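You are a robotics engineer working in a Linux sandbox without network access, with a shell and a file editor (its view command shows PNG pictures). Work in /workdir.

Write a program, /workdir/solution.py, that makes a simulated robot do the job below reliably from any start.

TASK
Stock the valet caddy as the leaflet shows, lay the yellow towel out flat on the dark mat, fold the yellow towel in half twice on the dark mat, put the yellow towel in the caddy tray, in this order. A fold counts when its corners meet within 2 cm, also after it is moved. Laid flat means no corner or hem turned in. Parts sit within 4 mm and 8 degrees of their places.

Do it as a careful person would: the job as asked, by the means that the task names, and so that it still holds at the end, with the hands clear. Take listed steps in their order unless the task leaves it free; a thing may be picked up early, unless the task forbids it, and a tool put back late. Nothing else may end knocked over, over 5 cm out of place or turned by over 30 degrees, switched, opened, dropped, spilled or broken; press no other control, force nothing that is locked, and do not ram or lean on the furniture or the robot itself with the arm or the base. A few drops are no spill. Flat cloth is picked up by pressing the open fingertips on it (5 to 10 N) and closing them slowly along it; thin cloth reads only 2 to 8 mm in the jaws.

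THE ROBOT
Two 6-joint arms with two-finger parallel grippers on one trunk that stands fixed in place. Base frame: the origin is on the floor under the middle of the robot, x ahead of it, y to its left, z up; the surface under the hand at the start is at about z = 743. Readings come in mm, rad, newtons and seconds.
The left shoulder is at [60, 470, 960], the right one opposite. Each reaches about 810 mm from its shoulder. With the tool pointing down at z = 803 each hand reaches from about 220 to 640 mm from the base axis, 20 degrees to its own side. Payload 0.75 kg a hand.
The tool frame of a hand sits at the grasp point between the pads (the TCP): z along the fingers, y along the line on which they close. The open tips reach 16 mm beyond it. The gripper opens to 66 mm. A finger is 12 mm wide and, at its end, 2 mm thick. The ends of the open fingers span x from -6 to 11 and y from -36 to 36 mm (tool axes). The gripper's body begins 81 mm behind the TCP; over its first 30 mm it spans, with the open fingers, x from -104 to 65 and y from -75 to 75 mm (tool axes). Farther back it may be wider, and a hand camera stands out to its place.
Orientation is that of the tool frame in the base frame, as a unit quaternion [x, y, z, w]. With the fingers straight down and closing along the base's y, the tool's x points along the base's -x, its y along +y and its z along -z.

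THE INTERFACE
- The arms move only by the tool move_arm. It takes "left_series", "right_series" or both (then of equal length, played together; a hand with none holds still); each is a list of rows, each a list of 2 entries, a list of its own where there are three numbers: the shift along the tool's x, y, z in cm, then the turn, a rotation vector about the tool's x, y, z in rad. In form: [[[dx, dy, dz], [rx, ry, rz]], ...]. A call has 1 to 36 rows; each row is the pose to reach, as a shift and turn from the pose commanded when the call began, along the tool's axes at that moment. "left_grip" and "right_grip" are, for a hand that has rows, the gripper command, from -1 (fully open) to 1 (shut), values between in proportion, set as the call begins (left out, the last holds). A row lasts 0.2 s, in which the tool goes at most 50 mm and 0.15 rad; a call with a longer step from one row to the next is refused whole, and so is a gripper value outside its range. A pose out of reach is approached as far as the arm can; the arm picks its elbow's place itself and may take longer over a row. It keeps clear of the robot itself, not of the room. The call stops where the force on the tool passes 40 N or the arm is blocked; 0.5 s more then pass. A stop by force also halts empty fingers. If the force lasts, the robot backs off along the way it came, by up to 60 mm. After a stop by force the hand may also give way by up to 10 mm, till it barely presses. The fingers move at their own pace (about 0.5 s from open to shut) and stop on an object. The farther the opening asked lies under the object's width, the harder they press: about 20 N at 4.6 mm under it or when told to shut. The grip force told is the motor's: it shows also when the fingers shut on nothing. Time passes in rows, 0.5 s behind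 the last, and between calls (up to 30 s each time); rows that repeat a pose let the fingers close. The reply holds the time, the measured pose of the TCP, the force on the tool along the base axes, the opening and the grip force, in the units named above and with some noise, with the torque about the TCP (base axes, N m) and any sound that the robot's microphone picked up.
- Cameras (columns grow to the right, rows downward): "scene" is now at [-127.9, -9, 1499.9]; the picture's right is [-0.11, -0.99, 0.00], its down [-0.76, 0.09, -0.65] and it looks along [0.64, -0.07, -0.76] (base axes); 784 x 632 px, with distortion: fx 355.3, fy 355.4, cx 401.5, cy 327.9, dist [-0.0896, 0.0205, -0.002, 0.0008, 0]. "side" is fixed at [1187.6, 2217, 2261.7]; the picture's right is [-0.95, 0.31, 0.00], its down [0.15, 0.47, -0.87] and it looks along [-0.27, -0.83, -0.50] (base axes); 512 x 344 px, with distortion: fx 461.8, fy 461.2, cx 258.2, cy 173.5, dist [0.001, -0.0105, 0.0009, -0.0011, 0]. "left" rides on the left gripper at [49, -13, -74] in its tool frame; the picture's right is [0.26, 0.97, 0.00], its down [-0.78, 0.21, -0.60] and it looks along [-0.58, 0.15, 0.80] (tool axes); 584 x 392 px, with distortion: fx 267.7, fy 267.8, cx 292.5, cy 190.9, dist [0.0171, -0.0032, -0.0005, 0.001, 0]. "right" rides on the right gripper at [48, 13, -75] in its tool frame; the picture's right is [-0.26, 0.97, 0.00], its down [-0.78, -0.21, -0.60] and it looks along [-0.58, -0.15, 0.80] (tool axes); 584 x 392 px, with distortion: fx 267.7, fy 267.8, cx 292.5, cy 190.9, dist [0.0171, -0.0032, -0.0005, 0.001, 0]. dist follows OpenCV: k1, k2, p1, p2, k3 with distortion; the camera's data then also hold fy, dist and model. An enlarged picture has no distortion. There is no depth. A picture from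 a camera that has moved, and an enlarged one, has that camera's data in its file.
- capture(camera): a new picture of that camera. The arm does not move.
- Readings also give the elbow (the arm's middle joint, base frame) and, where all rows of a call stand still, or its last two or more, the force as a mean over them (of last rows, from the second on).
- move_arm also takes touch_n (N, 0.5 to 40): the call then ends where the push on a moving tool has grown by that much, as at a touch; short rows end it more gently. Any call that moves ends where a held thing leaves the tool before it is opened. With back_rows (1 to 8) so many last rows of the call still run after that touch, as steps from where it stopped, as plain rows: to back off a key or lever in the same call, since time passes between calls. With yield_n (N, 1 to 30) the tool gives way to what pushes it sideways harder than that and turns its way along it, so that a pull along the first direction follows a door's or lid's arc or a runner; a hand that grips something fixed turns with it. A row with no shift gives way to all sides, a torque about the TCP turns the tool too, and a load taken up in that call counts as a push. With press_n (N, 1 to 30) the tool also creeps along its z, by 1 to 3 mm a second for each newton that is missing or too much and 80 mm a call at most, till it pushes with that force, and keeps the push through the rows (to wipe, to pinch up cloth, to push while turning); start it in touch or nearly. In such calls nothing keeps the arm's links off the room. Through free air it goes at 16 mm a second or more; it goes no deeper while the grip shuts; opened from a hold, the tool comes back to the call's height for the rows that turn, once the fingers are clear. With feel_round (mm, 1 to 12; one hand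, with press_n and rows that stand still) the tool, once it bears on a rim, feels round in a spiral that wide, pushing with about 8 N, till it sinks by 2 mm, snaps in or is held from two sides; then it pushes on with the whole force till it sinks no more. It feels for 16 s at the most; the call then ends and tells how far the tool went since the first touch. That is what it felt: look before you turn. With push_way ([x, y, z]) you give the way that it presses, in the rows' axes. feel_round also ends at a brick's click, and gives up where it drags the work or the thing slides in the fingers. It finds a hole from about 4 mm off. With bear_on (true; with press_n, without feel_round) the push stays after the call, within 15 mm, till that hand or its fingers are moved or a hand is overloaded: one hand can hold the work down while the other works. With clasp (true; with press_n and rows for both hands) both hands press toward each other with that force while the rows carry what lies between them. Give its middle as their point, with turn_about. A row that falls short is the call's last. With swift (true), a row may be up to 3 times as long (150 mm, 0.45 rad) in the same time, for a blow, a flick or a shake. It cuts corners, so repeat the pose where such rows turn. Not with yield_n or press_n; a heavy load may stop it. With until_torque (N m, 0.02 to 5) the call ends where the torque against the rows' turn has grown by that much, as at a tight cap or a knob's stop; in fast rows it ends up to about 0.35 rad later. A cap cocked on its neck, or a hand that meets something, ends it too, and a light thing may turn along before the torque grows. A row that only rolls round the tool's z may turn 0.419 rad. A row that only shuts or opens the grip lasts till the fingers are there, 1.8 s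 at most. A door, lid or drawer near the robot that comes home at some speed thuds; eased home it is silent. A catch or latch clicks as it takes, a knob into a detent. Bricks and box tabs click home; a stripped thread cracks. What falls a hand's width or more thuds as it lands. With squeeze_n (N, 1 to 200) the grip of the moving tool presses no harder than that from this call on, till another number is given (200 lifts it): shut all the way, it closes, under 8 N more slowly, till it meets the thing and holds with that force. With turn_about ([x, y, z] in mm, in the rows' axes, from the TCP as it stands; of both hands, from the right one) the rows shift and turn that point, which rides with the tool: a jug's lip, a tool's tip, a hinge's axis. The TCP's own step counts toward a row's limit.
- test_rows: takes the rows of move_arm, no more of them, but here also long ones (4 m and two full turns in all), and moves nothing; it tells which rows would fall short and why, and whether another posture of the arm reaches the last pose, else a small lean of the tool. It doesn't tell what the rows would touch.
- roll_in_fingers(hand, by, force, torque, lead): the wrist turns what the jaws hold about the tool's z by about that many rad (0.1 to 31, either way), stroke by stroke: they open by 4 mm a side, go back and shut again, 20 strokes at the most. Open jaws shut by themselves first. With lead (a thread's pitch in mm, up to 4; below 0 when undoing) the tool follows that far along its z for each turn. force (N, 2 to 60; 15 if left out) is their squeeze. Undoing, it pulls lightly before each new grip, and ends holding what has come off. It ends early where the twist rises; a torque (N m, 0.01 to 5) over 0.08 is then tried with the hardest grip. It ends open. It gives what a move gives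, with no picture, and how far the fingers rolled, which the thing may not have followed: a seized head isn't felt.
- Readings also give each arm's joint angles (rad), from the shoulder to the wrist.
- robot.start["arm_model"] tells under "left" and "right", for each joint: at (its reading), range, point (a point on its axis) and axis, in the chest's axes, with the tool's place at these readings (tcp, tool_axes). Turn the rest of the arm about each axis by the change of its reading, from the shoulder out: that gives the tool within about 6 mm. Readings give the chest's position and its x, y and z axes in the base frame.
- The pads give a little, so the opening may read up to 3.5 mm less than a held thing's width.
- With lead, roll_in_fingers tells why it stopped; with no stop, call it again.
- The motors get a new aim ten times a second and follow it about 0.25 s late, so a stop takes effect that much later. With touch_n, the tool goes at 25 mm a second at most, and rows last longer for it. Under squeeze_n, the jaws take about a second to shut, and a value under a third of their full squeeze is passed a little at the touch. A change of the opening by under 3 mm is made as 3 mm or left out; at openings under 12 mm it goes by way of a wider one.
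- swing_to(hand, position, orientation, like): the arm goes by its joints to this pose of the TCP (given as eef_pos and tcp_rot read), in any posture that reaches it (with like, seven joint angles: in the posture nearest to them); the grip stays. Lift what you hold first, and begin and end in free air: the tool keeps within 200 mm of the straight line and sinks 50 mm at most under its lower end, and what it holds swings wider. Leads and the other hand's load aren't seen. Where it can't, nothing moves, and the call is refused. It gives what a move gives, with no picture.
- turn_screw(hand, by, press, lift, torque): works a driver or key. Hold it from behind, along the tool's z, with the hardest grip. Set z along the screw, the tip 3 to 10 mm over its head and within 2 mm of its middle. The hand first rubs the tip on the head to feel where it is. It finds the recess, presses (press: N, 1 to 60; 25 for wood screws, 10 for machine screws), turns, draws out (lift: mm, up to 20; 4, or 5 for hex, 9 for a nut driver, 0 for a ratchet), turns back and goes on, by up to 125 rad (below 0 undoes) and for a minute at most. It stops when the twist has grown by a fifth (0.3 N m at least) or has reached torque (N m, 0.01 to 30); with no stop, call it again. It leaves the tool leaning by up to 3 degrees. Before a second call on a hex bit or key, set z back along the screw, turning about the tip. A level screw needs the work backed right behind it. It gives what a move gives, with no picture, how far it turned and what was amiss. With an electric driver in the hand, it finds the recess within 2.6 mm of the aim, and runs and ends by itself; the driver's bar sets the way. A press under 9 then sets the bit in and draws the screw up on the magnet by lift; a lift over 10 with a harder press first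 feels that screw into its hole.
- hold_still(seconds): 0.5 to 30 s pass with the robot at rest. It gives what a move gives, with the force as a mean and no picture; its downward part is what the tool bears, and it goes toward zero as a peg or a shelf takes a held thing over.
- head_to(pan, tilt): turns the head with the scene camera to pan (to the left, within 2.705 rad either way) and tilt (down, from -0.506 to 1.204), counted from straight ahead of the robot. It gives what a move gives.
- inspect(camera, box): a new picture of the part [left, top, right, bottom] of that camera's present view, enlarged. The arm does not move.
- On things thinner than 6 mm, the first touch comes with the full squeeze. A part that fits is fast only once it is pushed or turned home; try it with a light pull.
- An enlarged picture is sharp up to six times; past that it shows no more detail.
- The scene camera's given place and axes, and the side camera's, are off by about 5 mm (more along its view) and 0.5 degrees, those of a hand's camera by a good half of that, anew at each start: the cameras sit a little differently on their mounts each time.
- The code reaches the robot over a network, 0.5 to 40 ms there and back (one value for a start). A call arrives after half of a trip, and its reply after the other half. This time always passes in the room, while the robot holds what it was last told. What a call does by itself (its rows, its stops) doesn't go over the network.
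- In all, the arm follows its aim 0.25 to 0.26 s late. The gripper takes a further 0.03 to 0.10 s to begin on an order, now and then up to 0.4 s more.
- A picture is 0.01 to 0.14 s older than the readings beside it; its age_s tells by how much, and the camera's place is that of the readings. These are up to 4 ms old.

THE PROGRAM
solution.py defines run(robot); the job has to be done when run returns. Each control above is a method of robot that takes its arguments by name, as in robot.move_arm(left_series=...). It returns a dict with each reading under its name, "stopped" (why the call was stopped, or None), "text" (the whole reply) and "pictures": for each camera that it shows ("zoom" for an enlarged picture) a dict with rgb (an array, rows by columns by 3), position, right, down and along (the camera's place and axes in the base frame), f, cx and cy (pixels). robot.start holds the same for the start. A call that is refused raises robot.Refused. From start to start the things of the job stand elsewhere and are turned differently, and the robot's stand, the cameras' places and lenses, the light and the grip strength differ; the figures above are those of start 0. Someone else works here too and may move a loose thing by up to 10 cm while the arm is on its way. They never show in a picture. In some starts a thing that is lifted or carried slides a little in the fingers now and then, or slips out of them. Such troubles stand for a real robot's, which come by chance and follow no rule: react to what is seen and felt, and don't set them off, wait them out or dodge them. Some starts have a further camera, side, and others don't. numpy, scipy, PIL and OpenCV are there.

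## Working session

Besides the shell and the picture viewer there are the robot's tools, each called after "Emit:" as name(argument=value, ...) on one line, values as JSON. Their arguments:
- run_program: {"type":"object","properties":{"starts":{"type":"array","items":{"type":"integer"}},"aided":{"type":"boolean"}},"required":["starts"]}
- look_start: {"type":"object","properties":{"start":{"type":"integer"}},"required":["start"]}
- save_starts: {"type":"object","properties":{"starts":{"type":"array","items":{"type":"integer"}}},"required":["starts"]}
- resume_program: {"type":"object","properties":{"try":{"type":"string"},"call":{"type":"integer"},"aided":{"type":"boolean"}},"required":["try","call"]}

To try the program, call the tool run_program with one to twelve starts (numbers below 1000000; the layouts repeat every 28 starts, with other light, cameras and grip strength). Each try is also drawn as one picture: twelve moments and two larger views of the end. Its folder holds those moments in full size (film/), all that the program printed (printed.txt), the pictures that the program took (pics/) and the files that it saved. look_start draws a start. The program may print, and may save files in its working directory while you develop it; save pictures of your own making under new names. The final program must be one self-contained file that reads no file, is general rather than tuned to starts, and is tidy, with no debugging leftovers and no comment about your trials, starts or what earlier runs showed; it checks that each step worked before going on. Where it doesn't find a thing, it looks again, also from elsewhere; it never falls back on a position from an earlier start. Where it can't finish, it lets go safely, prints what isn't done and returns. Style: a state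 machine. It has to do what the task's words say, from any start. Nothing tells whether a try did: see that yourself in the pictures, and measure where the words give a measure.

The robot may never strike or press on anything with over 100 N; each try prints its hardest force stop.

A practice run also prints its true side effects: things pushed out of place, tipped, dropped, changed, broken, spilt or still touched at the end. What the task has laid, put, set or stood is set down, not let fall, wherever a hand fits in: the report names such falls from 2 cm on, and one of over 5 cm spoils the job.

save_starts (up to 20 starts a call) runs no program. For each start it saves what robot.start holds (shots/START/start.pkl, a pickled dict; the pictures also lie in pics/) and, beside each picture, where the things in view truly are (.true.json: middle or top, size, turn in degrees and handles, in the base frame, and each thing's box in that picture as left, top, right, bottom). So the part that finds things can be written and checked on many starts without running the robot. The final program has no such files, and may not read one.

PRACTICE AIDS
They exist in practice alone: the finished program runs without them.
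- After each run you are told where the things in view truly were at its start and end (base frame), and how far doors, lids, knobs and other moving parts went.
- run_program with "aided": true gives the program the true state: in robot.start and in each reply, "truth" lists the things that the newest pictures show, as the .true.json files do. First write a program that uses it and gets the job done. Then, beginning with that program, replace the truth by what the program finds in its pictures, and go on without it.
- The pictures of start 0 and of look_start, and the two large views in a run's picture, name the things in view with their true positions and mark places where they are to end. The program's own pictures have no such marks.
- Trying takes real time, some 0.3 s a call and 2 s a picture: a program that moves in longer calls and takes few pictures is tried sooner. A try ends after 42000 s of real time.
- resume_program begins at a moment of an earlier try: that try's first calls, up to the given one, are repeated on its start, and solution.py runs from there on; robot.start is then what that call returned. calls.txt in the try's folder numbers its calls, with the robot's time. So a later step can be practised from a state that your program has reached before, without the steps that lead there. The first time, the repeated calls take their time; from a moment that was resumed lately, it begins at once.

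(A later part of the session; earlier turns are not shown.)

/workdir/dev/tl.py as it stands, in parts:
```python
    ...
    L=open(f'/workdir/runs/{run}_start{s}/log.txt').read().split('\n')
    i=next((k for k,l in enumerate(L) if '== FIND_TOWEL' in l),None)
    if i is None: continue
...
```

```bash
cd /workdir; cat src/60_towel.py src/70_cloth.py
```

```text
# ---------------------------------------------------------------- seeing the towel

SIDE = 314.0
FRINGE = 3.0        # the towel's outline shows this far beyond its hems
WHOLE, HALF = SIDE + 2 * FRINGE, SIDE / 2 + 2 * FRINGE
CLOTH_Z = MAT_Z + 1.5
FAR_LEFT, NEAR_LEFT, NEAR_RIGHT, FAR_RIGHT = range(4)


@dataclass
class Corner:
    """A point of the towel's outline, the ways of its two edges, how far these run straight,
    and how little it looks like a single square corner lying flat."""
    point: np.ndarray
    ways: np.ndarray
    runs: np.ndarray
    flaw: float

    @property
    def inward(self):
        return unit(self.ways.sum(0))


def fit_line(points):
    """A point on the line through some points, and its way from the first to the last."""
    middle = points.mean(0)
    way = np.linalg.svd(points - middle, full_matrices=False)[2][0]
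    return middle, way * np.sign(way @ (points[-1] - points[0]))


def crossing(first, second):
    (a, u), (b, v) = first, second
    return a + u * ((b - a) @ across(v)) / (u @ across(v) + 1e-9)


class Outline:
    """The towel from above, pieced together from views, on a grid of 1 mm around a point."""

    def __init__(self, views, around, reach=420):
        self.views = views
        self.low = np.round(around[:2]) - reach
        grid = at(plan_grid(self.low, self.low + 2 * reach, 1.0), CLOTH_Z)
        total, weights = np.zeros(grid.shape[:2] + (2,)), np.zeros(grid.shape[:2])
        for view in views:
            rays = grid - view.origin
            steep = -unit(rays)[..., 2]
            weight = view.sees(grid) * (steep > 0.6) * (400 * steep / length(rays)) ** 6
            layers = np.dstack([likeness(view.rgb, "yellow"), view.rgb[..., 0] / towel_red(view)])
            total += weight[..., None] * view.sample(layers, grid)
            weights += weight
        yellow, self.shade = np.moveaxis(total / (weights[..., None] + 1e-9), -1, 0)
        self.seen = weights > 0
        labels, count = ndimage.label(grown(shrunk(blurred(yellow, 1.0) > 0.5, 2), 4))
        sizes = np.bincount(labels.ravel(), minlength=2)[1:]
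        self.mask = ndimage.binary_fill_holes((labels == sizes.argmax() + 1) & (blurred(yellow, 1.0) > 0.5))
        self.area = float(self.mask.sum())
        self.border = np.zeros((0, 2))
        if self.area > 4000:
            contours = cv2.findContours(self.mask.astype(np.uint8), cv2.RETR_EXTERNAL, cv2.CHAIN_APPROX_NONE)[0]
            points = ndimage.gaussian_filter1d(max(contours, key=len)[:, 0, ::-1].astype(float), 1.5, axis=0, mode="wrap")
            run = np.r_[0, np.cumsum(length(np.diff(points, axis=0)))]
            self.border = self.low + np.stack([np.interp(np.arange(run[-1]), run, c) for c in points.T], -1)

    def value(self, image, points):
        return pick(image, (np.asarray(points)[..., :2] - self.low)[..., ::-1])

    @property
    def middle(self):
        return self.low + np.argwhere(self.mask).mean(0)

    def box(self):
        """The least rectangle around the outline: its frame, turned least, and its size."""
        middle, size, degrees = cv2.minAreaRect(self.border.astype(np.float32))
        quarters = round(degrees / 90)
        return Frame(np.array(middle), math.radians(degrees - 90 * quarters)), np.roll(size, quarters)

    def quad(self):
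        """Where the lines of its four edges meet: far left, near left, near right, far right."""
        frame, size = self.box()
        local, lines = frame.local(self.border) / (size / 2), []
        for axis, sign in ((0, 1), (1, 1), (0, -1), (1, -1)):
            edge = (sign * local[:, axis] > 0.6) & (np.abs(local[:, 1 - axis]) < 0.6)
            if edge.sum() < 20:
                raise Trouble("the towel has no four edges")
            lines.append(fit_line(self.border[edge][np.argsort(local[edge, 1 - axis])]))
        return np.array([crossing(lines[i], lines[(i + 1) % 4]) for i in range(4)])

    def sides(self):
        """The lengths of its left, near, right and far edge."""
        corners = self.quad()
        return length(np.roll(corners, -1, 0) - corners)

    def raggedness(self, numbers=(0, 1, 2, 3), within=math.inf):
        """How far the outline and the lines of its four edges part at the most, within some
        distance of some of its corners."""
        corners = self.quad()
        ideal = np.linspace(corners, np.roll(corners, 1, 0), 160).reshape(-1, 2)
        gaps = length(ideal[:, None] - self.border)
        near = length(np.vstack([ideal, self.border])[:, None] - corners[list(numbers)]).min(1) < within
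        return float(np.r_[gaps.min(1), gaps.min(0)][near].max())

    def hem(self, first, second):
        """Two of its corners, measured each by itself, and the way from the edge between them inward."""
        quad = self.quad()
        along = unit(quad[second] - quad[first])
        inward = across(along) * np.sign((quad.mean(0) - quad[first]) @ across(along))
        corners = [self.corner_near(quad[first], [inward, along]), self.corner_near(quad[second], [inward, -along])]
        if any(corner is None for corner in corners):
            raise Trouble("a corner of the towel is not to be seen")
        return corners, inward

    def measures(self, sides, under, over, ragged):
        """Whether it is four-sided, with its sides so little under and over some lengths."""
        try:
            excess = self.sides() - sides
        except Trouble:
            return False
        trace('measures', self.quad().mean(0), self.box()[0].yaw, excess, 'rag', self.raggedness(), 'area', self.area / SIDE ** 2)  # dev
        return excess.min() > -under and excess.max() < over and self.raggedness() < ragged

    def cut_off(self):
        """The points of the border beyond which nothing was seen."""
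        return self.border[self.value(grown(~self.seen, 6), self.border) > 0.5]

    def edge_points(self):
        """The points of the border at which the towel was seen to end."""
        return self.border[self.value(grown(~self.seen, 4), self.border) < 0.5]

    def corner_near(self, guess, ways):
        """The corner near a guess from which two edges run along these ways; None if it is not seen."""
        ways = np.array(ways)
        local = (self.edge_points() - guess) @ ways.T
        local = local[length(local) < 100]
        if len(local) < 30:
            return None
        offsets = local - local[local.sum(1).argmin()]
        edges = [(along > 8) & (along < 45) & (out < along) for out, along in (offsets.T, offsets.T[::-1])]
        if min(edge.sum() for edge in edges) < 6:
            return None
        return guess + [np.median(local[edge, axis]) for axis, edge in enumerate(edges)] @ ways

    def corners(self):
        """The outline's points, the most like a flat corner first."""
        border = self.border
        before, after = (unit(np.roll(border, k, 0) - border) for k in (22, -22))
        sharp = (before * after).sum(1) - 2 * (self.value(self.mask, border + 8 * unit(before + after)) < 0.5)
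        peaks = np.nonzero((sharp == ndimage.maximum_filter1d(sharp, 41, mode="wrap")) & (sharp > -0.7))[0]
        creases = length(np.dstack(np.gradient(blurred(self.shade, 1.5)))) * shrunk(self.mask, 6)
        found = []
        for peak in peaks:
            arms = [border[(peak + sign * np.arange(5, int(SIDE) + 20)) % len(border)] for sign in (1, -1)]
            lines = [fit_line(arm[:35]) for arm in arms]
            ways = np.array([way for _, way in lines])
            point = crossing(*lines)
            blunt = length(point - border[peak])
            if blunt > 25:
                point = border[peak]
            sector = point + np.linspace(0, 45, 23)[:, None, None] * unit(np.linspace(*ways, 15))
            crease = np.percentile(self.value(creases, sector), 95)
            unseen = self.value(grown(~self.seen, 6), sector).max()
            parts = [abs(ways[0] @ ways[1]) / 0.25, max(blunt - 2.5, 0) / 3, crease / 0.012, 9 * unseen]
            found.append(Corner(point, ways, np.array([straight_run(point, arm) for arm in arms]), float(length(parts))))
            found[-1].parts = parts  # dev
        return sorted(found, key=lambda corner: corner.flaw)

    def hems(self):
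        """Each edge that runs a whole side's length from corner to corner: its flaw, its corners
        from left to right as seen from outside, and the way from it inward."""
        for first, second in itertools.permutations(self.corners(), 2):
            along = unit(second.point - first.point)
            inward, short = across(along), abs(length(second.point - first.point) - WHOLE)
            if short < 50 and min(first.inward @ unit(inward + along), second.inward @ unit(inward - along)) > 0.85:
                bulge = length(np.linspace(first.point, second.point, 60)[:, None] - self.border).min(1).max()
                yield first.flaw + second.flaw + (short + bulge) / 8, (first.point, second.point), inward

    def is_flat(self):
        """Whether the whole towel shows, with no corner or hem turned in."""
        return (self.measures(WHOLE, 20, 10, 12.5) and self.area > 0.995 * SIDE ** 2
                and sum(flaw < 6 for flaw, _, _ in self.hems()) == 4)


def straight_run(start, points):
    """How far a row of points keeps to a straight line from its start."""
    for count in range(len(points), 10, -5):
        offsets = points[:count] - start
        if np.abs(offsets @ across(unit(offsets[-1]))).max() < 2 + 0.03 * count:
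            return float(length(offsets[-1]))
    return 0.0


def towel_red(view):
    """The red of the towel where it is well lit."""
    reds = view.rgb[..., 0][likeness(view.rgb, "yellow") > 0.5]
    return float(np.percentile(reds, 70)) if len(reds) > 50 else 200.0


def glance(rig, arm, target):
    """The towel's outline near a point, as one hand sees it from two sides."""
    views = []
    places = arm.viewpoints(at(target, CLOTH_Z), 330, HOVER_Z + 20)
    for place in [place for place in places if hands_apart(place, rig.other(arm).place) > 40][:2]:
        rig.travel(arm, place, height=HOVER_Z + 40, opening=FULL_OPENING, pause=2)
        views.append(rig.look(arm))
    keep('scan', views, around=target)  # dev
    outline = Outline(views, target)
    if len(outline.border) == 0:
        raise Trouble("the towel is not where it was laid")
    return outline


def peer(rig, arm, corner, outward, slant):
    """An enlarged view of a corner from outside, in which the edges of its layers show."""
    target, azimuth = at(corner - 20 * outward, CLOTH_Z), arm.azimuth(corner)
    for roll, lean in itertools.product((0.0, 0.6, -0.6, 1.2, -1.2), slant - np.array([0.0, 0.15, 0.3, 0.45])):
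        yaw = azimuth + wrap(bearing(-outward) + roll - azimuth)
        place = arm.aimed(target, 240, yaw, -lean * outward - 0.33 * heading(yaw))
        if arm.reaches(place) and clearance(place, FULL_OPENING, arm.obstacles) > 15:
            rig.travel(arm, place, height=HOVER_Z, opening=FULL_OPENING, pause=2)
            return rig.enlarge(arm, rig.look(arm), at(target[:2] + 60 * heading(np.arange(6)), CLOTH_Z))
    raise Trouble("a corner of the towel is not to be seen")


def scan(rig, arms, around, distance=430.0):
    """Looks down on the towel near a point till its whole outline has been seen."""
    views, target, used = [], np.array(around[:2], float), Counter()
    for _ in range(6):
        arm = min(arms, key=lambda arm: length(target - arm.shoulder[:2]))
        places = arm.viewpoints(at(target, CLOTH_Z), distance, HOVER_Z + 40)
        if not places:
            break
        if rig.other(arm) in arms:
            rig.rest(rig.other(arm))
        key = tuple(np.round(target / 80))
        rig.travel(arm, places[used[key] % len(places)], height=HOVER_Z + 40, opening=FULL_OPENING, pause=2)
        used[key] += 1
        views.append(rig.look(arm))
        outline = Outline(views, around)
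        gaps = outline.cut_off()
        if len(gaps) == 0:
            keep('scan', views, around=around)  # dev
            return outline
        farthest = gaps[length(gaps - outline.middle).argmax()]
        target = gaps[length(gaps - farthest) < 120].mean(0)
    keep('scan', views, around=around)  # dev
    raise Trouble("the towel is not to be seen whole")


# ---------------------------------------------------------------- handling the towel

PINCH_OPENING = 44.0
SCOOP_OPENING = 38.0
FLAP = 16.0             # the cloth that a pinch leaves beyond its outer fingertip
HEM_GRASP = 26.0        # so much of a hem is between the fingers that have scooped it up
HEM_INSET = 26.0        # and so far from its corner
STACK_GRASP, STACK_INSET = 36.0, 80.0       # the like for the four hems of the folded towel
LAYER = 1.9             # the cloth's thickness
DIPS = {1: 0.033, 2: 0.135, 4: 0.2}         # a hand's lean with one fingertip on so many layers
STAGES = {1: [], 2: [], 4: []}
PRESS = 6.0             # newtons
STILL = np.zeros(2)
AHEAD, LEFTWARD = np.eye(2)


def pinch_place(arm, middle, way, level, yaw, tilt=0.0, stroke=STILL, dip=0.0):
    """The place, with a yaw near the one given, at which the fingertips close along about a way
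    on a point, and from which they can make a stroke. The hand leans along its heading by the
    tilt, or more, and along the way by the dip. None if out of reach."""
    azimuth = arm.azimuth(middle)
    yaws = azimuth + wrap(bearing(way) + np.array([0.5, -0.5]) * math.pi - azimuth)
    leans = sorted(np.arange(tilt or -0.35, 0.76, 0.05), key=abs)
    for square in sorted(yaws, key=lambda other: abs(other - yaw)):
        outward = np.sign(math.cos(square - azimuth))
        for askew, lean in itertools.product((0.0, 0.15, -0.15, 0.3, -0.3, 0.45, -0.45, 0.6, -0.6), leans):
            ahead = heading(square + askew)
            place = Place(np.zeros(3), square + askew, outward * lean * ahead + dip * (way @ across(ahead)) * across(ahead))
            place = standing_on(place, at(middle, level))
            ends = [place, place.shifted(at(stroke, 0.0))]
            if (all(clearance(end, PINCH_OPENING, arm.obstacles) > 7 for end in ends)
                    and arm.reaches(*ends, place.shifted(at(6 * heading(azimuth), 25.0)))):
                return place
    return None


def standing_on(place, point):
    """A place shifted so that the fingertips stand on a point with their lower corners."""
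    return place.with_tip(point + 8 * abs(place.axes[2, 0]) * UP)


def beside_corner(point, inward, along_hem):
    """The middle of a pinch near a corner, which has both fingertips on the cloth."""
    return point + (FLAP + PINCH_OPENING / 2) * inward + HEM_INSET * along_hem


def land(rig, arm):
    """Presses the fingertips down until they sink no more."""
    for _ in range(4):
        before = arm.place.tip[2]
        rig.press({arm: STILL}, PRESS, rows=6)
        trace('  pressed', arm.place.tip, arm.force)  # dev
        if arm.force[2] > 5 and (arm.place.tip[2] > before - 0.7 or arm.place.tip[2] < CLOTH_Z + 1):
            return


def hover(rig, places, opening):
    """Brings the hands over their places."""
    if not all(places.values()):
        raise Trouble("the towel is out of reach")
    rig.go({arm: [arm.within_reach(stop) for stop in (arm.place.at_height(max(arm.place.point[2], HOVER_Z)),
                                                      place.at_height(HOVER_Z), place.shifted(55 * UP))]
            for arm, place in places.items()}, opening=opening, pause=1)


def press_down(rig, arm, place, opening):
    """Brings the fingertips down on a place until they press there."""
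    if place is None or length(arm.place.tip[:2] - place.tip[:2]) > 25:
        hover(rig, {arm: place}, opening)
    rig.go({arm: place.shifted(32 * UP)}, speed=60, opening=opening, pause=2)
    for height in (20, 10, 3):
        if arm.place.tip[2] > place.tip[2] + height + 3:
            rig.move({arm: arm.place.with_tip(place.tip + height * UP)}, speed=40, pause=2)
        trace('  down', arm.place.tip - place.tip, (arm.place.lean - place.lean) * 1000)  # dev
    land(rig, arm)


def close_on(rig, arm, sweep=STILL):
    """Closes the pressing fingertips along the cloth and eases off."""
    rig.press({arm: sweep}, PRESS, rows=7, opening=0.0, squeeze_n=16)
    trace('  pinched', arm.place.tip, arm.width)  # dev
    rig.go({arm: arm.place.shifted(10 * UP)}, speed=50)
    jaws(rig, arm)  # dev


def has_cloth(arm):
    return 0.9 < arm.width < 24


def pinch(rig, arm, place, opening=PINCH_OPENING):
    """Pinches up the top layer of cloth; tells whether it was caught."""
    press_down(rig, arm, place, opening)
    close_on(rig, arm)
    return has_cloth(arm)


def scoop_place(arm, held, inward, level, layers, yaw, tilt=0.0, grasp=HEM_GRASP):
    """The place at which one fingertip stands on some layers of cloth and the other beside them."""
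    middle = held - (grasp + SCOOP_OPENING - HEM_GRASP) / 2 * inward
    return pinch_place(arm, middle, inward, level + layers * LAYER / 2, yaw, tilt, held - middle,
                       dip=DIPS[layers])


def scoop(rig, arm, place, inward, layers, grasp=HEM_GRASP):
    """Holds the cloth down with one fingertip while the other sweeps its edge up against it;
    returns the point that was held down. On several layers the hand leans over as it closes,
    so that the sweeping fingertip stays on the mat."""
    press_down(rig, arm, place, grasp + SCOOP_OPENING - HEM_GRASP)
    way = unit(arm.place.axes[:2, 1] * (arm.place.axes[:2, 1] @ inward))
    held, dip, width = arm.place.tip[:2] + arm.width / 2 * way, DIPS[layers], arm.width
    for opening, next_dip in STAGES[layers]:
        rig.press({arm: (width - opening) / 2 * way}, PRESS, rows=4, opening=opening,
                  lean=(next_dip - dip) * way, squeeze_n=16)
        dip, width = next_dip, opening
        trace('  ERR stage', arm.place.tip - at(held, MAT_Z), arm.width, arm.place.lean); jaws(rig, arm)  # dev
    close_on(rig, arm, (width / 2 + 4) * way)
    trace('  scooped', held, arm.place.tip[:2] - held, arm.width)  # dev
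    return held


def lift_off(rig, arms):
    rig.go({arm: arm.within_reach(arm.place.shifted(50 * UP)) for arm in arms}, speed=70)


def smooth(rig, arm, corner, outward, level):
    """Strokes a corner flat: one fingertip holds the cloth down while the other slides out over it."""
    stroke = FULL_OPENING / 2 * outward
    place = pinch_place(arm, corner - FULL_OPENING * outward, outward, level, arm.azimuth(corner), stroke=stroke, dip=0.04)
    press_down(rig, arm, place, 0.0)
    for opening in np.linspace(0, FULL_OPENING, 6)[1:]:
        rig.press({arm: stroke / 5}, PRESS, rows=3, opening=opening)
        trace('  smooth', arm.place.tip - at(corner, 0.0), arm.width, arm.force)  # dev
    lift_off(rig, [arm])


def lead(rig, tracks, yaws=None, tilts=None, speed=130.0, pause=1):
    """Takes the fingertips that hold the towel through points, turning the hands evenly to
    their last yaws and tilts, and leaning them further only where their reach asks it."""
    tracks = {arm: np.vstack([arm.place.tip, points]) for arm, points in tracks.items()}
    legs = np.max([length(np.diff(points, axis=0)) for points in tracks.values()], 0) + 1e-3
    marks = np.r_[0, np.cumsum(legs)]
    stops = np.concatenate([np.linspace(a, b, math.ceil((b - a) / (0.2 * speed)) + 1)[1:]
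                            for a, b in zip(marks, marks[1:])])
    paths = {arm: [] for arm in tracks}
    for arm, points in tracks.items():
        start, tilt = arm.place, (tilts or {}).get(arm, 0.0)
        turn, extra = (yaws or {}).get(arm, start.yaw) - start.yaw, start.lean - tilt * heading(start.yaw)
        for share in stops / marks[-1]:
            tip = np.array([np.interp(share * marks[-1], marks, column) for column in points.T])
            yaw = start.yaw + share * turn
            place = Place(tip, yaw, tilt * heading(yaw) + (1 - share) * extra).with_tip(tip)
            paths[arm].append(arm.within_reach(place).with_tip(tip))
        if min(clearance(place, arm.width, arm.obstacles) for place in paths[arm]) < -3:
            raise Trouble(f"the {arm.name} hand has no room")
    rig.go(paths, speed=1.5 * speed, pause=pause)
    if any(arm.width < 0.5 for arm in tracks):
        raise Trouble("the towel slipped out of the fingers")


def unpinch(rig, outwards):
    """Lands the pinches, which hang low over the bench, backward so that their flaps trail
    outward; then opens the pressing fingers, which draws the pinched loops flat again."""
    paths = {}
    for arm, way in outwards.items():
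        here = arm.place
        spot = here.tip[:2] - 12 * way
        place = pinch_place(arm, spot, across(heading(here.yaw)), CLOTH_Z + 6, here.yaw)
        paths[arm] = place if place and abs(place.yaw - here.yaw) < 1 else here.with_tip(at(spot, CLOTH_Z + 6))
    rig.go(paths, speed=50, pause=1)
    for arm in outwards:
        land(rig, arm)
    for opening, slide in ((0.0, 18), (16.0, 9), (32.0, 9), (PINCH_OPENING + 6, 9)):
        rig.press({arm: slide * way for arm, way in outwards.items()}, PRESS, rows=4, opening=opening)
        trace('  unpinch', *[arm.place.tip for arm in outwards])  # dev
    lift_off(rig, outwards)


def let_lie(rig, outwards):
    """Opens the hands and draws each up and outward off the towel."""
    rig.stay(list(outwards), 3, opening=SCOOP_OPENING)
    rig.go({arm: arm.within_reach(arm.place.shifted(at(20 * way, 45.0))) for arm, way in outwards.items()}, speed=60)


def span(rig):
    return float(length(rig.left.place.tip - rig.right.place.tip))


def between_hands(rig):
    return (rig.left.place.tip[:2] + rig.right.place.tip[:2]) / 2


def abreast(rig, middles, width, way=LEFTWARD):
    """Tracks for both hands, a width apart about the middles, the left one along the way."""
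    return {arm: np.asarray(middles) + arm.side * width / 2 * at(way, 0.0) for arm in rig.arms}


def hoist(rig, inward, goal, turn):
    """Lifts a hem that both hands hold till the towel hangs free, and turns it on the way to
    a point; returns how far apart the hands are."""
    width, way = span(rig) - 1, bearing(rig.left.place.tip - rig.right.place.tip)
    lifted = at(between_hands(rig) + 50 * inward, goal[2])
    lead(rig, abreast(rig, [lifted], width, heading(way)), speed=110)
    shares = np.linspace(0, 1, 7)[1:]
    lead(rig, abreast(rig, lifted + shares[:, None] * (goal - lifted), width, heading(way + shares * turn)),
         {arm: arm.place.yaw + turn for arm in rig.arms}, speed=100, pause=3)
    return width


def stretch(rig, most):
    """Draws the right hand away from the left till the towel between them is just taut."""
    left, right = rig.arms
    way, pulls = unit(right.place.tip - left.place.tip), []
    while span(rig) < most:
        rig.go({right: right.within_reach(right.place.shifted(8 * way))}, speed=40, pause=1)
        pulls.append((left.force - right.force) @ way / 2)
        trace('  stretch', span(rig), pulls[-1])  # dev
        if pulls[-1] > min(pulls) + 3.0:
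            break
    return span(rig) - 6


def laying(end, way, drop, slide, last_height):
    """The track along a way on which cloth that hangs by the drop below the fingertips is drawn
    out flat, while its low edge trails by the slide."""
    curve = [(0.0, 0.0, 1.0), (0.0, 0.35, 1.0), (0.2, 0.7, 0.85), (0.5, 0.85, 0.68), (0.8, 0.9, 0.41),
             (0.94, 0.95, 0.21), (1.0, 1.0, 0.0)]
    track = np.array([at(end - ((1 - a) * drop + (1 - b) * slide) * way, MAT_Z + max(c * drop, last_height))
                      for a, b, c in curve])
    track[0, 2] += 35
    return track
```

```bash
cd /workdir; python3 dev/tl.py 089 206 210 212 215 218 219 | sed -E 's/(M[-0-9.]+ \[[^]]*\] rag [0-9.]+ area [0-9.]+) \1/\1/' | sed -E 's/ z\[[0-9,]*\]//; s/TROUBLE the /!/; s/FIND_TOWEL/FT/; s/[0-9]+:(DOUBLE|TAKE_SECOND|SMOOTH_OUT)/\1/g'
```

```text
===== 206 [438.0,-56.7]
392:FT open 0.30 top 798 397:DRAW_OUT DOUBLE TAKE_SECOND TROUBLE no second corner of the towel stands out 
448:FT open 0.31 top 777 M-0.02 [-112.2,-293,725,868.2] rag 758.12 area 0.31 457:DRAW_OUT DOUBLE TAKE_SECOND 521:OPEN_OUT 
542:FT open 0.97 top 756 M-0.01 [-0.9,1.8,-10,-6.5] rag 4.41 area 1.02 554:SPREAD SMOOTH_OUT M-0.03 [-7.7,5.1,-15.7,-5.9] rag 8.26 area 1.01 
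615:FT open 0.94 top 756 M-0 [-16.5,-8.6,-7.7,2.4] rag 10.75 area 0.99 624:SPREAD SMOOTH_OUT M0.01 [-15.2,2.8,-8.3,-7.2] rag 9.46 area 1 
695:FT open 0.95 top 756 M0.02 [-15.9,-6.5,-6,-1] rag 12.80 area 0.99 704:SPREAD SMOOTH_OUT M-0 [-6.8,2.6,-19.9,-5.5] rag 8.73 area 1 
768:FT open 0.96 top 756 M-0 [-8.3,-1.1,-17,-3.2] rag 8.07 area 1 
777:FOLD_ONCE FOLD rough [301,311,15,20,297,306] M-0.03 [-11.3,5.8,-8.1,-3.8] rag 6.30 area 0.50 M-0.02 [-8.8,6.3,-4.4,-7.6] rag 6.18 area 0.51 FOLD1 [306,313,12,10,301,308] 856:TURN_TOWEL !hands would meet 
880:FT open 0.49 top 759 M0.04 [-159.3,-2.1,-161.4,-0.4] rag 5.90 area 0.52 889:DRAW_OUT DOUBLE TAKE_SECOND 949:OPEN_OUT 
969:FT open 0.90 top 762 M0 [-18.5,2.6,-35.5,-13.4] rag 10.20 area 0.95 984:SPREAD SMOOTH_OUT M-0.09 [2.6,2.5,-47,-15.5] rag 12.76 area 0.95 
1018:FT open 0.90 top 760 M-0.09 [3.5,2.5,-46.3,-14.7] rag 11.81 area 0.95 1023:SPREAD !towel slipped out of the fingers 
1053:FT open 0.27 top 804 M-0.18 [-178.4,-114.5,96.7,-168.3] rag 67.20 area 0.28
===== 210 [435.2,-55.1]
354:FT open 0.29 top 789 361:DRAW_OUT DOUBLE TAKE_SECOND TROUBLE no second corner of the towel stands out 
412:FT open 0.34 top 777 M0.26 [66.3,-223.2,-184.4,60.5] rag 82.71 area 0.36 421:DRAW_OUT DOUBLE TAKE_SECOND 481:OPEN_OUT 
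503:FT open 0.81 top 773 M-0.02 [-79.7,11.4,-8.9,-49.2] rag 16.83 area 0.84 515:SPREAD SMOOTH_OUT M0.28 [-79.3,-1.5,-3.1,-5] rag 37.23 area 0.88 
552:FT open 0.83 top 770 M0.27 [-79,1.7,-3.3,-9.7] rag 35.35 area 0.88 559:SPREAD SMOOTH_OUT M0.18 [-71.4,14.9,-6.2,-21.4] rag 20.38 area 0.89 
594:FT open 0.86 top 769 M0.19 [-70.6,14.5,-5.5,-21.3] rag 21.04 area 0.90 601:SPREAD SMOOTH_OUT M0.19 [-49.8,14.9,-45,-23.1] rag 27.36 area 0.85 
636:FT open 0.81 top 768 M0.19 [-50.9,12.6,-45.9,-22.3] rag 26.66 area 0.85 643:DRAW_OUT DOUBLE TAKE_SECOND 705:OPEN_OUT 
727:FT open 0.78 top 766 M0.14 [-97.6,-18.2,-29.4,13.1] rag 26.67 area 0.81 737:DRAW_OUT !fingers did not catch the towel 
747:FT open 0.78 top 767 M0.13 [-99.8,-11,-30.2,5.8] rag 23.52 area 0.81 756:DRAW_OUT DOUBLE TAKE_SECOND 820:OPEN_OUT 
840:FT open 0.44 top 778 M0 [-96.7,79.6,-8,-50.9] rag 99.78 area 0.45
===== 212 [425.3,40.3]
355:FT open 0.28 top 793 M-0.33 [-175.5,-166.3,-33.3,-153.3] rag 44.51 area 0.29 362:DRAW_OUT DOUBLE TAKE_SECOND 422:OPEN_OUT 
444:FT open 1 top 751 M0.01 [-7.5,0.6,0.8,-0.5] rag 3.85 area 1.04 
457:FOLD_ONCE FOLD rough [313,303,11,17,314,304] M0.01 [-3.7,1.65,-1.05,3.67] rag 12.55 area 0.53 M-0.01 [-1.52,1.49,-3.87,0.03] rag 8.37 area 0.52 FOLD1 [313,303,11,15,315,305] 538:TURN_TOWEL !hands would meet 
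562:FT open 0.49 top 763 M-0.03 [-156.7,-4.9,-163.1,4.4] rag 10.49 area 0.52 569:DRAW_OUT DOUBLE !towel is not held by a corner 
590:FT open 0.41 top 779 M0.25 [-152.6,-83.8,-126.2,-15.4] rag 23.53 area 0.42 596:DRAW_OUT DOUBLE !towel is not held by a corner 
616:FT open 0.39 top 769 M0.45 [-75,-44.6,-164.5,21.6] rag 95.25 area 0.40 622:DRAW_OUT DOUBLE !towel is not where it was laid 
642:FT open 0.35 top 784 M0.12 [-172.8,-15.8,-162.1,-30.8] rag 35.14 area 0.36 648:DRAW_OUT DOUBLE !towel is not held by a corner 
667:FT open 0.38 top 774 673:DRAW_OUT DOUBLE !towel is not held by a corner 
693:FT open 0.32 top 788 M0.42 [-118.3,-52.3,-209.9,3.6] rag 69.54 area 0.33 699:DRAW_OUT DOUBLE !towel is not held by a corner 
720:FT open 0.35 top 784 M0.29 [-173.9,-88.5,-157.8,-9.4] rag 27.48 area 0.36 724:DRAW_OUT DOUBLE !towel is not held by a corner 
744:FT open 0.35 top 789 M0.28 [-128.6,-119.2,-191.6,65.1] rag 48.05 area 0.36 750:DRAW_OUT DOUBLE !towel is not held by a corner 
771:FT open 0.39 top 776 M0.26 [-146,-101.7,-138.8,-9.7] rag 19.12 area 0.41 777:DRAW_OUT DOUBLE TAKE_SECOND 835:OPEN_OUT 
857:FT open 0.99 top 754 M0.01 [-8.2,1.3,0.5,-10.1] rag 12.08 area 1.02 
870:FOLD_ONCE FOLD rough [29,297,293,303,301,21] M0 [-7,3.3,-17.7,-5.1] rag 21.24 area 0.50 M-0.03 [0.9,2.5,-14,-11.2] rag 17 area 0.51 FOLD1 [26,298,295,304,303,25] 951:TURN_TOWEL M-0.04 [-2,7.2,0.3,-4.4] rag 6.32 area 0.53 FOLD turned [27,312,314,298,302,19] 
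990:FOLD_AGAIN FOLD rough [23,32,20,17,28,38] M0 [14,15.8,0.9,5.9] rag 10.08 area 0.30 M-0.04 [12.5,12.9,0.5,6.2] rag 10.01 area 0.30 FOLD2 [24,29,22,9,29,34] 
1085:STOW VARIANT stow 36 80 FOLD held [25,27,30,7,34,33] 3 FOLD hung [21,52,13,51,31,56] 3.20 FOLD in [13,34,28,38,35,25] 1111:CHECK_TRAY TRAY [6,9.9] [13,36,28,40,35,23] M0.28 [15.9,-50.3,2.4,20.6] rag 27.84 area 0.24 !towel does not lie folded in the tray 
1157:FT open 0.24 top 786 M0.38 [-133.9,-194.7,-167.8,-137.7] rag 25.42 area 0.24
===== 215 [434.9,-15.2]
347:FT open 0.29 top 801 M0.40 [-85.9,-101.2,-182.2,-167.7] rag 45.48 area 0.30 354:DRAW_OUT DOUBLE TAKE_SECOND 413:OPEN_OUT 
434:FT open 1 top 753 M0 [-4.12,2.42,-4.74,-4.8] rag 4.51 area 1.03 
444:FOLD_ONCE FOLD rough [310,309,14,16,312,311] M-0.02 [-7.4,-0.9,-0.6,0.7] rag 9.73 area 0.51 M-0.03 [-2.5,3.2,0.1,-10.7] rag 7.17 area 0.52 FOLD1 [310,306,13,12,311,307] 527:TURN_TOWEL M0.02 [-2.14,-3.75,1.99,-2.92] rag 4.05 area 0.52 FOLD turned [314,314,9,12,316,315] 
567:FOLD_AGAIN FOLD rough [23,20,18,5,19,14] M0.04 [8.1,2.5,-7,-2.5] rag 6.24 area 0.27 M-0 [6.9,1.2,-5.6,-1.3] rag 5.77 area 0.27 FOLD2 [22,20,21,4,18,15] 
668:STOW VARIANT stow 36 80 FOLD held [23,19,20,9,22,14] 4.10 FOLD hung [45,28,19,32,40,12] 4.40 FOLD in [21,24,22,19,21,8] 694:CHECK_TRAY TRAY [1.8,6.9] [21,24,22,19,21,8] M-0.04 [8.2,-9.7,-11.5,-8.9] rag 13.90 area 0.25 
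740:FT open 0.25 top 771 M-0.03 [-142.8,-168.8,-169.7,-163.5] rag 11.50 area 0.26 745:DRAW_OUT 
759:FT open 0.16 top 790 M-0.15 [-146.9,-197.3,-164.3,-215.4] rag 29.14 area 0.17 763:DRAW_OUT DOUBLE !towel is not where it was laid 
783:FT open 0.23 top 785 789:DRAW_OUT !towel slipped out of the fingers 
801:FT open 0.19 top 825 804:DRAW_OUT DOUBLE !towel is not where it was laid 
824:FT open 0.35 top 793 M0.12 [-161.9,-19.7,-99.1,-24.9] rag 91.27 area 0.35
===== 218 [386.7,43.3]
367:FT open 0.23 top 794 M-0.40 [-196.5,-159.3,-63.8,-184.8] rag 32.86 area 0.23 372:DRAW_OUT DOUBLE !towel is not held by a corner 
391:FT open 0.30 top 787 M-0.21 [-230.6,97.5,-133.3,-92.6] rag 75.77 area 0.31 397:DRAW_OUT DOUBLE TAKE_SECOND 460:OPEN_OUT 
478:FT open 0.91 top 766 M-0.06 [-7.3,-35.9,-13.8,9.5] rag 16.82 area 0.96 490:DRAW_OUT DOUBLE TAKE_SECOND TROUBLE no second corner of the towel stands out 
544:FT open 0.71 top 772 M0.45 [17.8,-3.2,-114.5,-5.1] rag 44.20 area 0.75 550:DRAW_OUT DOUBLE TAKE_SECOND 610:OPEN_OUT 
631:FT open 0.88 top 767 M0.05 [-57.1,-2.4,-9.3,-5.3] rag 14.77 area 0.92 637:SPREAD SMOOTH_OUT M0.03 [-26.8,1,-1.8,-10.3] rag 22.78 area 0.97 
696:FT open 0.93 top 759 M0.02 [-28.5,-2.4,-1.9,-7.7] rag 22.39 area 0.97 708:SPREAD SMOOTH_OUT M0 [-26.8,2.4,-7.2,-13.3] rag 24.67 area 0.96 
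767:FT open 0.88 top 760 M0.03 [-34.7,-12.2,-8.6,-5.3] rag 16.25 area 0.93 779:SPREAD SMOOTH_OUT M-0 [-28.8,2.4,-2.7,-10.3] rag 16.51 area 0.97 
838:FT open 0.92 top 761 M-0 [-29,-3.9,-3.8,-5.3] rag 16.26 area 0.97
===== 219 [429.3,39.2]
356:FT open 0.33 top 796 M-0.38 [-58.9,-164.4,-115.7,-143.9] rag 33.73 area 0.35 361:DRAW_OUT DOUBLE TAKE_SECOND 419:OPEN_OUT 
439:FT open 0.95 top 760 M-0.01 [-20.9,2.3,-13,-2] rag 18.41 area 1 451:SPREAD SMOOTH_OUT M0.02 [-5.5,2,-18,-1.8] rag 11.75 area 1.01 
517:FT open 0.97 top 755 M0.01 [-5.2,-3.3,-18,1.6] rag 8.38 area 1.01 
529:FOLD_ONCE FOLD rough [314,314,21,16,297,297] M0 [-11.4,4.7,-10,-0.8] rag 11.91 area 0.50 M0 [-5.9,4.6,-9.5,-3.5] rag 9.18 area 0.51 FOLD1 [314,314,20,12,299,299] 615:TURN_TOWEL M0.03 [7.5,-2.3,-7,-0.2] rag 10.45 area 0.53 FOLD turned [314,319,19,14,302,308] 
650:FOLD_AGAIN FOLD rough [18,14,12,11,21,16] M0.01 [0.8,3.1,-2.6,-5.1] rag 4.10 area 0.27 M0 [1.87,3.79,-1.73,-2.88] rag 4.68 area 0.27 FOLD2 [17,8,7,9,16,9] 
748:STOW VARIANT stow 48 80 FOLD held [11,4,5,7,13,8] 4.30 FOLD hung [24,9,10,20,15,9] 4.50 FOLD in [16,21,2,13,15,20] 775:CHECK_TRAY TRAY [5.7,14.1] [16,20,2,13,15,20] M0.31 [-0.3,1,-9.1,-5] rag 6.92 area 0.26 
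824:FT open 0.25 top 765 M0.33 [-159.9,-157.5,-166.2,-158] rag 6.96 area 0.26 829:DRAW_OUT 
843:FT open 0.31 top 782 M0.18 [-77,-192,0.3,-191.3] rag 62.08 area 0.32 848:DRAW_OUT DOUBLE TAKE_SECOND 913:OPEN_OUT 
934:FT open 0.94 top 755 M-0.05 [-21.2,-9.5,0.7,-6.7] rag 11.15 area 0.99 946:SPREAD SMOOTH_OUT M-0.02 [-12.2,0.9,-13.8,-6.8] rag 6.87 area 1 
1012:FT open 0.95 top 756 M-0.02 [-13.4,-8.9,-13.2,-1.1] rag 6.13 area 0.99
```

```bash
cd /workdir; cat dev/vs.py; cat dev/lib.py; cat dev/hooks.py; cat exp/full.py
```

```text
"""vs.py RUN cols size mm start:call,call ... : top views of the scans nearest after those calls"""
from vout import *
n,cols,sz,mm=map(int,sys.argv[1:5]); ims=[];lab=[]
for a in sys.argv[5:]:
    s,cs=a.split(':'); ks=kept(f'/workdir/runs/{n:03d}_start{s}','scan')
    for c in map(int,cs.split(',')):
        k=next(k for k in ks if k['n']>=c); im,o=draw(k['obj'],k['around'],k['truth'] if 'yellow towel' in k['truth'] else None,mm,marks=False); ims.append(im); lab.append(f"{s} n{k['n']}")
grid(ims,cols,'/workdir/view/a.png',size=(sz,sz),labels=lab)
"""offline access to the program's code and to kept data"""
import glob,pickle,sys,os,json
import numpy as np, cv2
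sys.path.insert(0,'/workdir/dev')
from common import truth,start,loadpic,grid
np.set_printoptions(linewidth=200,suppress=True,precision=2)
def trace(*a): pass
def keep(*a,**k): pass
for _f in sorted(glob.glob('/workdir/src/*.py')): exec(compile(open(_f).read(),_f,'exec'),globals())
def unpack(o):
    if isinstance(o,tuple) and len(o)==2 and isinstance(o[0],str):
        if o[0]=='View':
            v=View.__new__(View); v.__dict__.update(o[1]); v.rgb=cv2.imdecode(v.rgb,1); v.free=cv2.imdecode(v.free,0)>0; return v
        if o[0] in('Frame','Place'): return globals()[o[0]](**o[1])
    if isinstance(o,list): return [unpack(x) for x in o]
    if isinstance(o,dict): return {k:unpack(x) for k,x in o.items()}
    return o
def load(f): return unpack(pickle.load(open(f,'rb')))
def kept(run,tag): return [load(f) for f in sorted(glob.glob(f'{run}/dbg/*_{tag}.pkl'))]
def calls(run):
    out=[]; f=open(run+'/calls.pkl','rb')
    while True:
        try: out.append(pickle.load(f))
        except Exception: return out
def runs(n): return sorted(glob.glob(f'/workdir/runs/{n:03d}_*'),key=lambda r:int(r.split('start')[-1].split('_')[0]) if r.split('start')[-1].split('_')[0].isdigit() else 0)
class FakeRobot:
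    def __init__(s,st): s.start=st
# ---- development hooks
import pickle as _pickle, time as _time, os as _os, traceback as _tb
class Dev:
    cur=None; first=0
    def __init__(s,robot):
        s._r=robot; s.start=robot.start; s.Refused=robot.Refused; s.n=0; s.t=robot.start.get('time',0); s.t0=_time.time()
        s.f=open('log.txt','w'); s.T={}; s.calls=open('calls.pkl','wb'); Dev.cur=s; s._note('start',{},robot.start); s.k=0; s.pics=[]
        _os.makedirs('dbg',exist_ok=True)
    def _note(s,name,kw,r):
        for t in r.get('truth') or []: s.T[t['name']]=t
        s.t=r.get('time',s.t)
        _pickle.dump((s.n,name,kw,{k:v for k,v in r.items() if k!='pictures'}),s.calls); s.calls.flush()
    def __getattr__(s,name):
        def call(**kw):
            s.n+=1; r=getattr(s._r,name)(**kw); s._note(name,kw,r)
            extra=[l for l in r['text'].split('\n') if any(w in l for w in ('stopped','reach','sound','heard','left the','slip','thud','click')) and 'as much as was asked' not in l]
            if extra and name!='test_rows': trace('   !',name,' | '.join(extra)[:260])
            return r
        return call
def _fmt(a):
    if isinstance(a,np.ndarray): return str(np.round(a.astype(float),1 if np.abs(a).max(initial=0)>5 else 2).tolist()).replace(' ','')
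    if isinstance(a,(float,np.floating)): return '%.2f'%a
    if isinstance(a,(list,tuple)): return '['+','.join(_fmt(x) for x in a)+']'
    return str(a)
def trace(*a):
    s=Dev.cur; print(f'[{s.n+Dev.first} {s.t:.0f}s {_time.time()-s.t0:.0f}r]',*[_fmt(x) for x in a],file=s.f,flush=True)
def keep(tag,obj=None,**kw):
    """saves views (as png + pickle) or other objects"""
    s=Dev.cur; s.k+=1; base=f'dbg/{s.k:03d}_{tag}'
    def pack(o):
        if isinstance(o,View):
            d=dict(o.__dict__); d['rgb']=cv2.imencode('.png',o.rgb)[1]; d['free']=cv2.imencode('.png',o.free.astype(np.uint8))[1]
            return ('View',{k:v for k,v in d.items() if k in('rgb','free','origin','axes','lens','distortion','size','joints','eye')})
        if isinstance(o,(Frame,Place)): return (type(o).__name__,dict(o.__dict__))
        if isinstance(o,Arm): return o.name
        if isinstance(o,(list,tuple)): return [pack(x) for x in o]
        if isinstance(o,dict): return {pack(k):pack(x) for k,x in o.items()}
        return o
    _pickle.dump(dict(obj=pack(obj),truth=dict(s.T),n=s.n,**pack(kw)),open(base+'.pkl','wb'))
def refresh_truth():
    s=Dev.cur; s.capture(camera='scene'); return s.T
def snap(tag,c,h):
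    """scene zoom for my own eyes"""
    s=Dev.cur; v=View(s.start['pictures']['scene']) if 'scene' in s.start['pictures'] else getattr(s,'_sv',None) if '_sv' in s.__dict__ else None
    if v is None: v=s._sv=View(s.capture(camera='scene')['pictures']['scene'])
    P=np.array([[c[0]+a*h[0],c[1]+b*h[1],c[2]+e*h[2]] for a in (-1,1) for b in (-1,1) for e in (-1,1)])
    uv=v.project(P); lo=np.maximum(uv.min(0),0); hi=np.minimum(uv.max(0),[783,631])
    z=View(s.inspect(camera='scene',box=[int(lo[0]),int(lo[1]),int(hi[0]),int(hi[1])])['pictures']['zoom']); keep(tag,z); return z
def guarded(fn):
    def run(robot):
        d=Dev(robot)
        try: fn(d)
        except Exception: trace('CRASH',_tb.format_exc()[-900:]); print('CRASH',_tb.format_exc()[-200:])
        trace('end')
    return run
def report(part):
    if not Dev.cur.T: return
    T=refresh_truth(); t=T['valet caddy']; F=Frame(np.array(t['centre'][:2]),math.radians(t['yaw']))
    trace('RESULT',part.colour,F.local(T[part.name]['centre']),T[part.name]['centre'][2],T[part.name]['tilt'],t['centre'])
def towel(tag=''):
    T=refresh_truth(); t=T['yellow towel']; c=np.array(t['own_corners'])
    trace('TOWEL',tag,c,'open',t['lies_open'],'top',t['top_z'],{k:v for k,v in t.items() if k not in('name','centre','corners','top_z','own_corners','lies_open','box')})
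    return c
def save_job(job,name='job'):
    rig=job.rig
    d=dict(start={k:v for k,v in Dev.cur.start.items() if k!='pictures'},arms=[dict(offsets=a.offsets,mount=a.mount,lag=a.lag,gains=a.gains) for a in rig.arms],
           mat=(job.mat.origin,job.mat.yaw),caddy=(job.caddy.origin,job.caddy.yaw) if job.caddy else None,n=Dev.cur.n,first=Dev.first)
    _pickle.dump(d,open(name+'.pkl','wb')); trace('SAVED',name)
def scene(mat,tag,z=800.,h=(260,330,80)): return snap(tag,at(mat.origin+[0,40],z),h)
def jaws(rig,arm,tag='jaws'):
    if not Dev.jaws: return
    u,w=(292+(35 if arm.name=='left' else -35)*0,150)
    z=rig._true_view(arm,Dev.cur.inspect(camera=arm.name,box=[u-110,w-100,u+110,w+120])['pictures']['zoom']); keep(tag,z)
Dev.jaws=True
def fold_dist(c):
    d=length(c[:,None]-c[None]); return np.round(d[np.triu_indices(4,1)])
def closeup(rig,arm,p,tag='close',half=45):
    try:
        pl=arm.viewpoints(p,260,HOVER_Z-20)[0]; rig.travel(arm,pl,height=HOVER_Z,opening=FULL_OPENING,pause=2)
    except (Trouble,IndexError) as t: trace('no closeup',t); return
    v=rig.look(arm); P=np.array(p)+half*np.array([[1,1,0],[1,-1,0],[-1,1,0],[-1,-1,0],[0,0,.6]]); keep(tag,rig.enlarge(arm,v,P),p=p)
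def VARIANT(job): return (int(abs(job.rig.left.offsets[0]) * 1e7) + 5 * getattr(job, 'cycle', 0)) % 120
BUDGET = 6000
def examine(job,arm,tag,feel=True):
    rig=job.rig; c=np.array(refresh_truth()['yellow towel']['own_corners'])
    try:
        if fold_dist(c).max()>70: return
        q=job.towel.quad(); n=length(q-c[:,:2].mean(0)).argmin(); outs=[unit(q[n]-q[n-s]) for s in (1,3)]; out=unit(sum(outs))
        rig.rest(rig.other(arm))
        for way,slant in ((out,0.),(out,.6),(unit(3*outs[0]+outs[1]),.7),(unit(outs[0]+3*outs[1]),.7))[:4 if feel else 1]:
            with suppress(Trouble):
                v=peer(rig,arm,q[n],way,slant); refresh_truth(); keep('peer',v,p=q[n],outward=way,outs=outs,slant=slant,stage=tag)
        if not feel: return
        zs=[]
        for d in (32,20,14,8):
            place=pinch_place(arm,q[n]-d*sum(outs),out,MAT_Z+7,arm.azimuth(q[n]),stroke=40*out if d==32 else STILL) if d==32 else place.with_tip(at(q[n]-d*sum(outs),place.tip[2]))
            if d==32: press_down(rig,arm,place,0.)
            else:
                rig.go({arm:[arm.place.shifted(22*UP),place.shifted(22*UP),place.shifted(12*UP)]},speed=50,pause=2)
                rig.move({arm:arm.place.with_tip(place.tip+2*UP)},speed=40,pause=2); land(rig,arm)
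            trace('FEEL',tag,d,np.round(arm.place.tip,1).tolist(),arm.place.lean,arm.force[2])
        lift_off(rig,[arm]); towel('felt_'+tag)
    except Trouble as t: trace('no examine',t)
def run_job(job, state):
    global STACK_GRASP, STACK_INSET
    job.cycle = 0
    while True:
        try:
            v=VARIANT(job); STACK_GRASP=(36.,48.)[v%2]; STACK_INSET=(80.,58.)[v//2%2]
            if state is State.DONE: job.cycle += 1; state = State.FIND_TOWEL
            if _time.time() - Dev.cur.t0 > BUDGET - {State.DRAW_OUT:2100,State.SPREAD:1200,State.FOLD_ONCE:600}.get(state,0) and state.value < State.STOW.value: return
            trace('==', state.name)
            if job.caddy: save_job(job)
            state = getattr(job, state.name.lower())()
        except Exception as trouble:
            trace('TROUBLE' if isinstance(trouble, Trouble) else 'CRASH', trouble if isinstance(trouble, Trouble) else _tb.format_exc()[-700:].replace('\n', ' '))
            job.failures[state] += 1
            if sum(job.failures.values()) > 20: return
            try: job.let_go()
            except Trouble as t: trace('TROUBLE letting go', t); job.rig.stay(job.rig.arms, 3, opening=40.)
            if state.value >= State.FOLD_ONCE.value: job.cycle += 1
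            if state.value >= State.FIND_TOWEL.value or job.failures[State.FIND_PARTS] >= 2:
                state = State.FIND_TOWEL; job.feet = {}
            elif state in (State.HAND_OVER, State.SEAT_PART, State.CHECK_STOCK):
                state = State.FIND_CADDY
def main(robot): run_job(Job(robot),State.CALIBRATE)
run=guarded(main)
```

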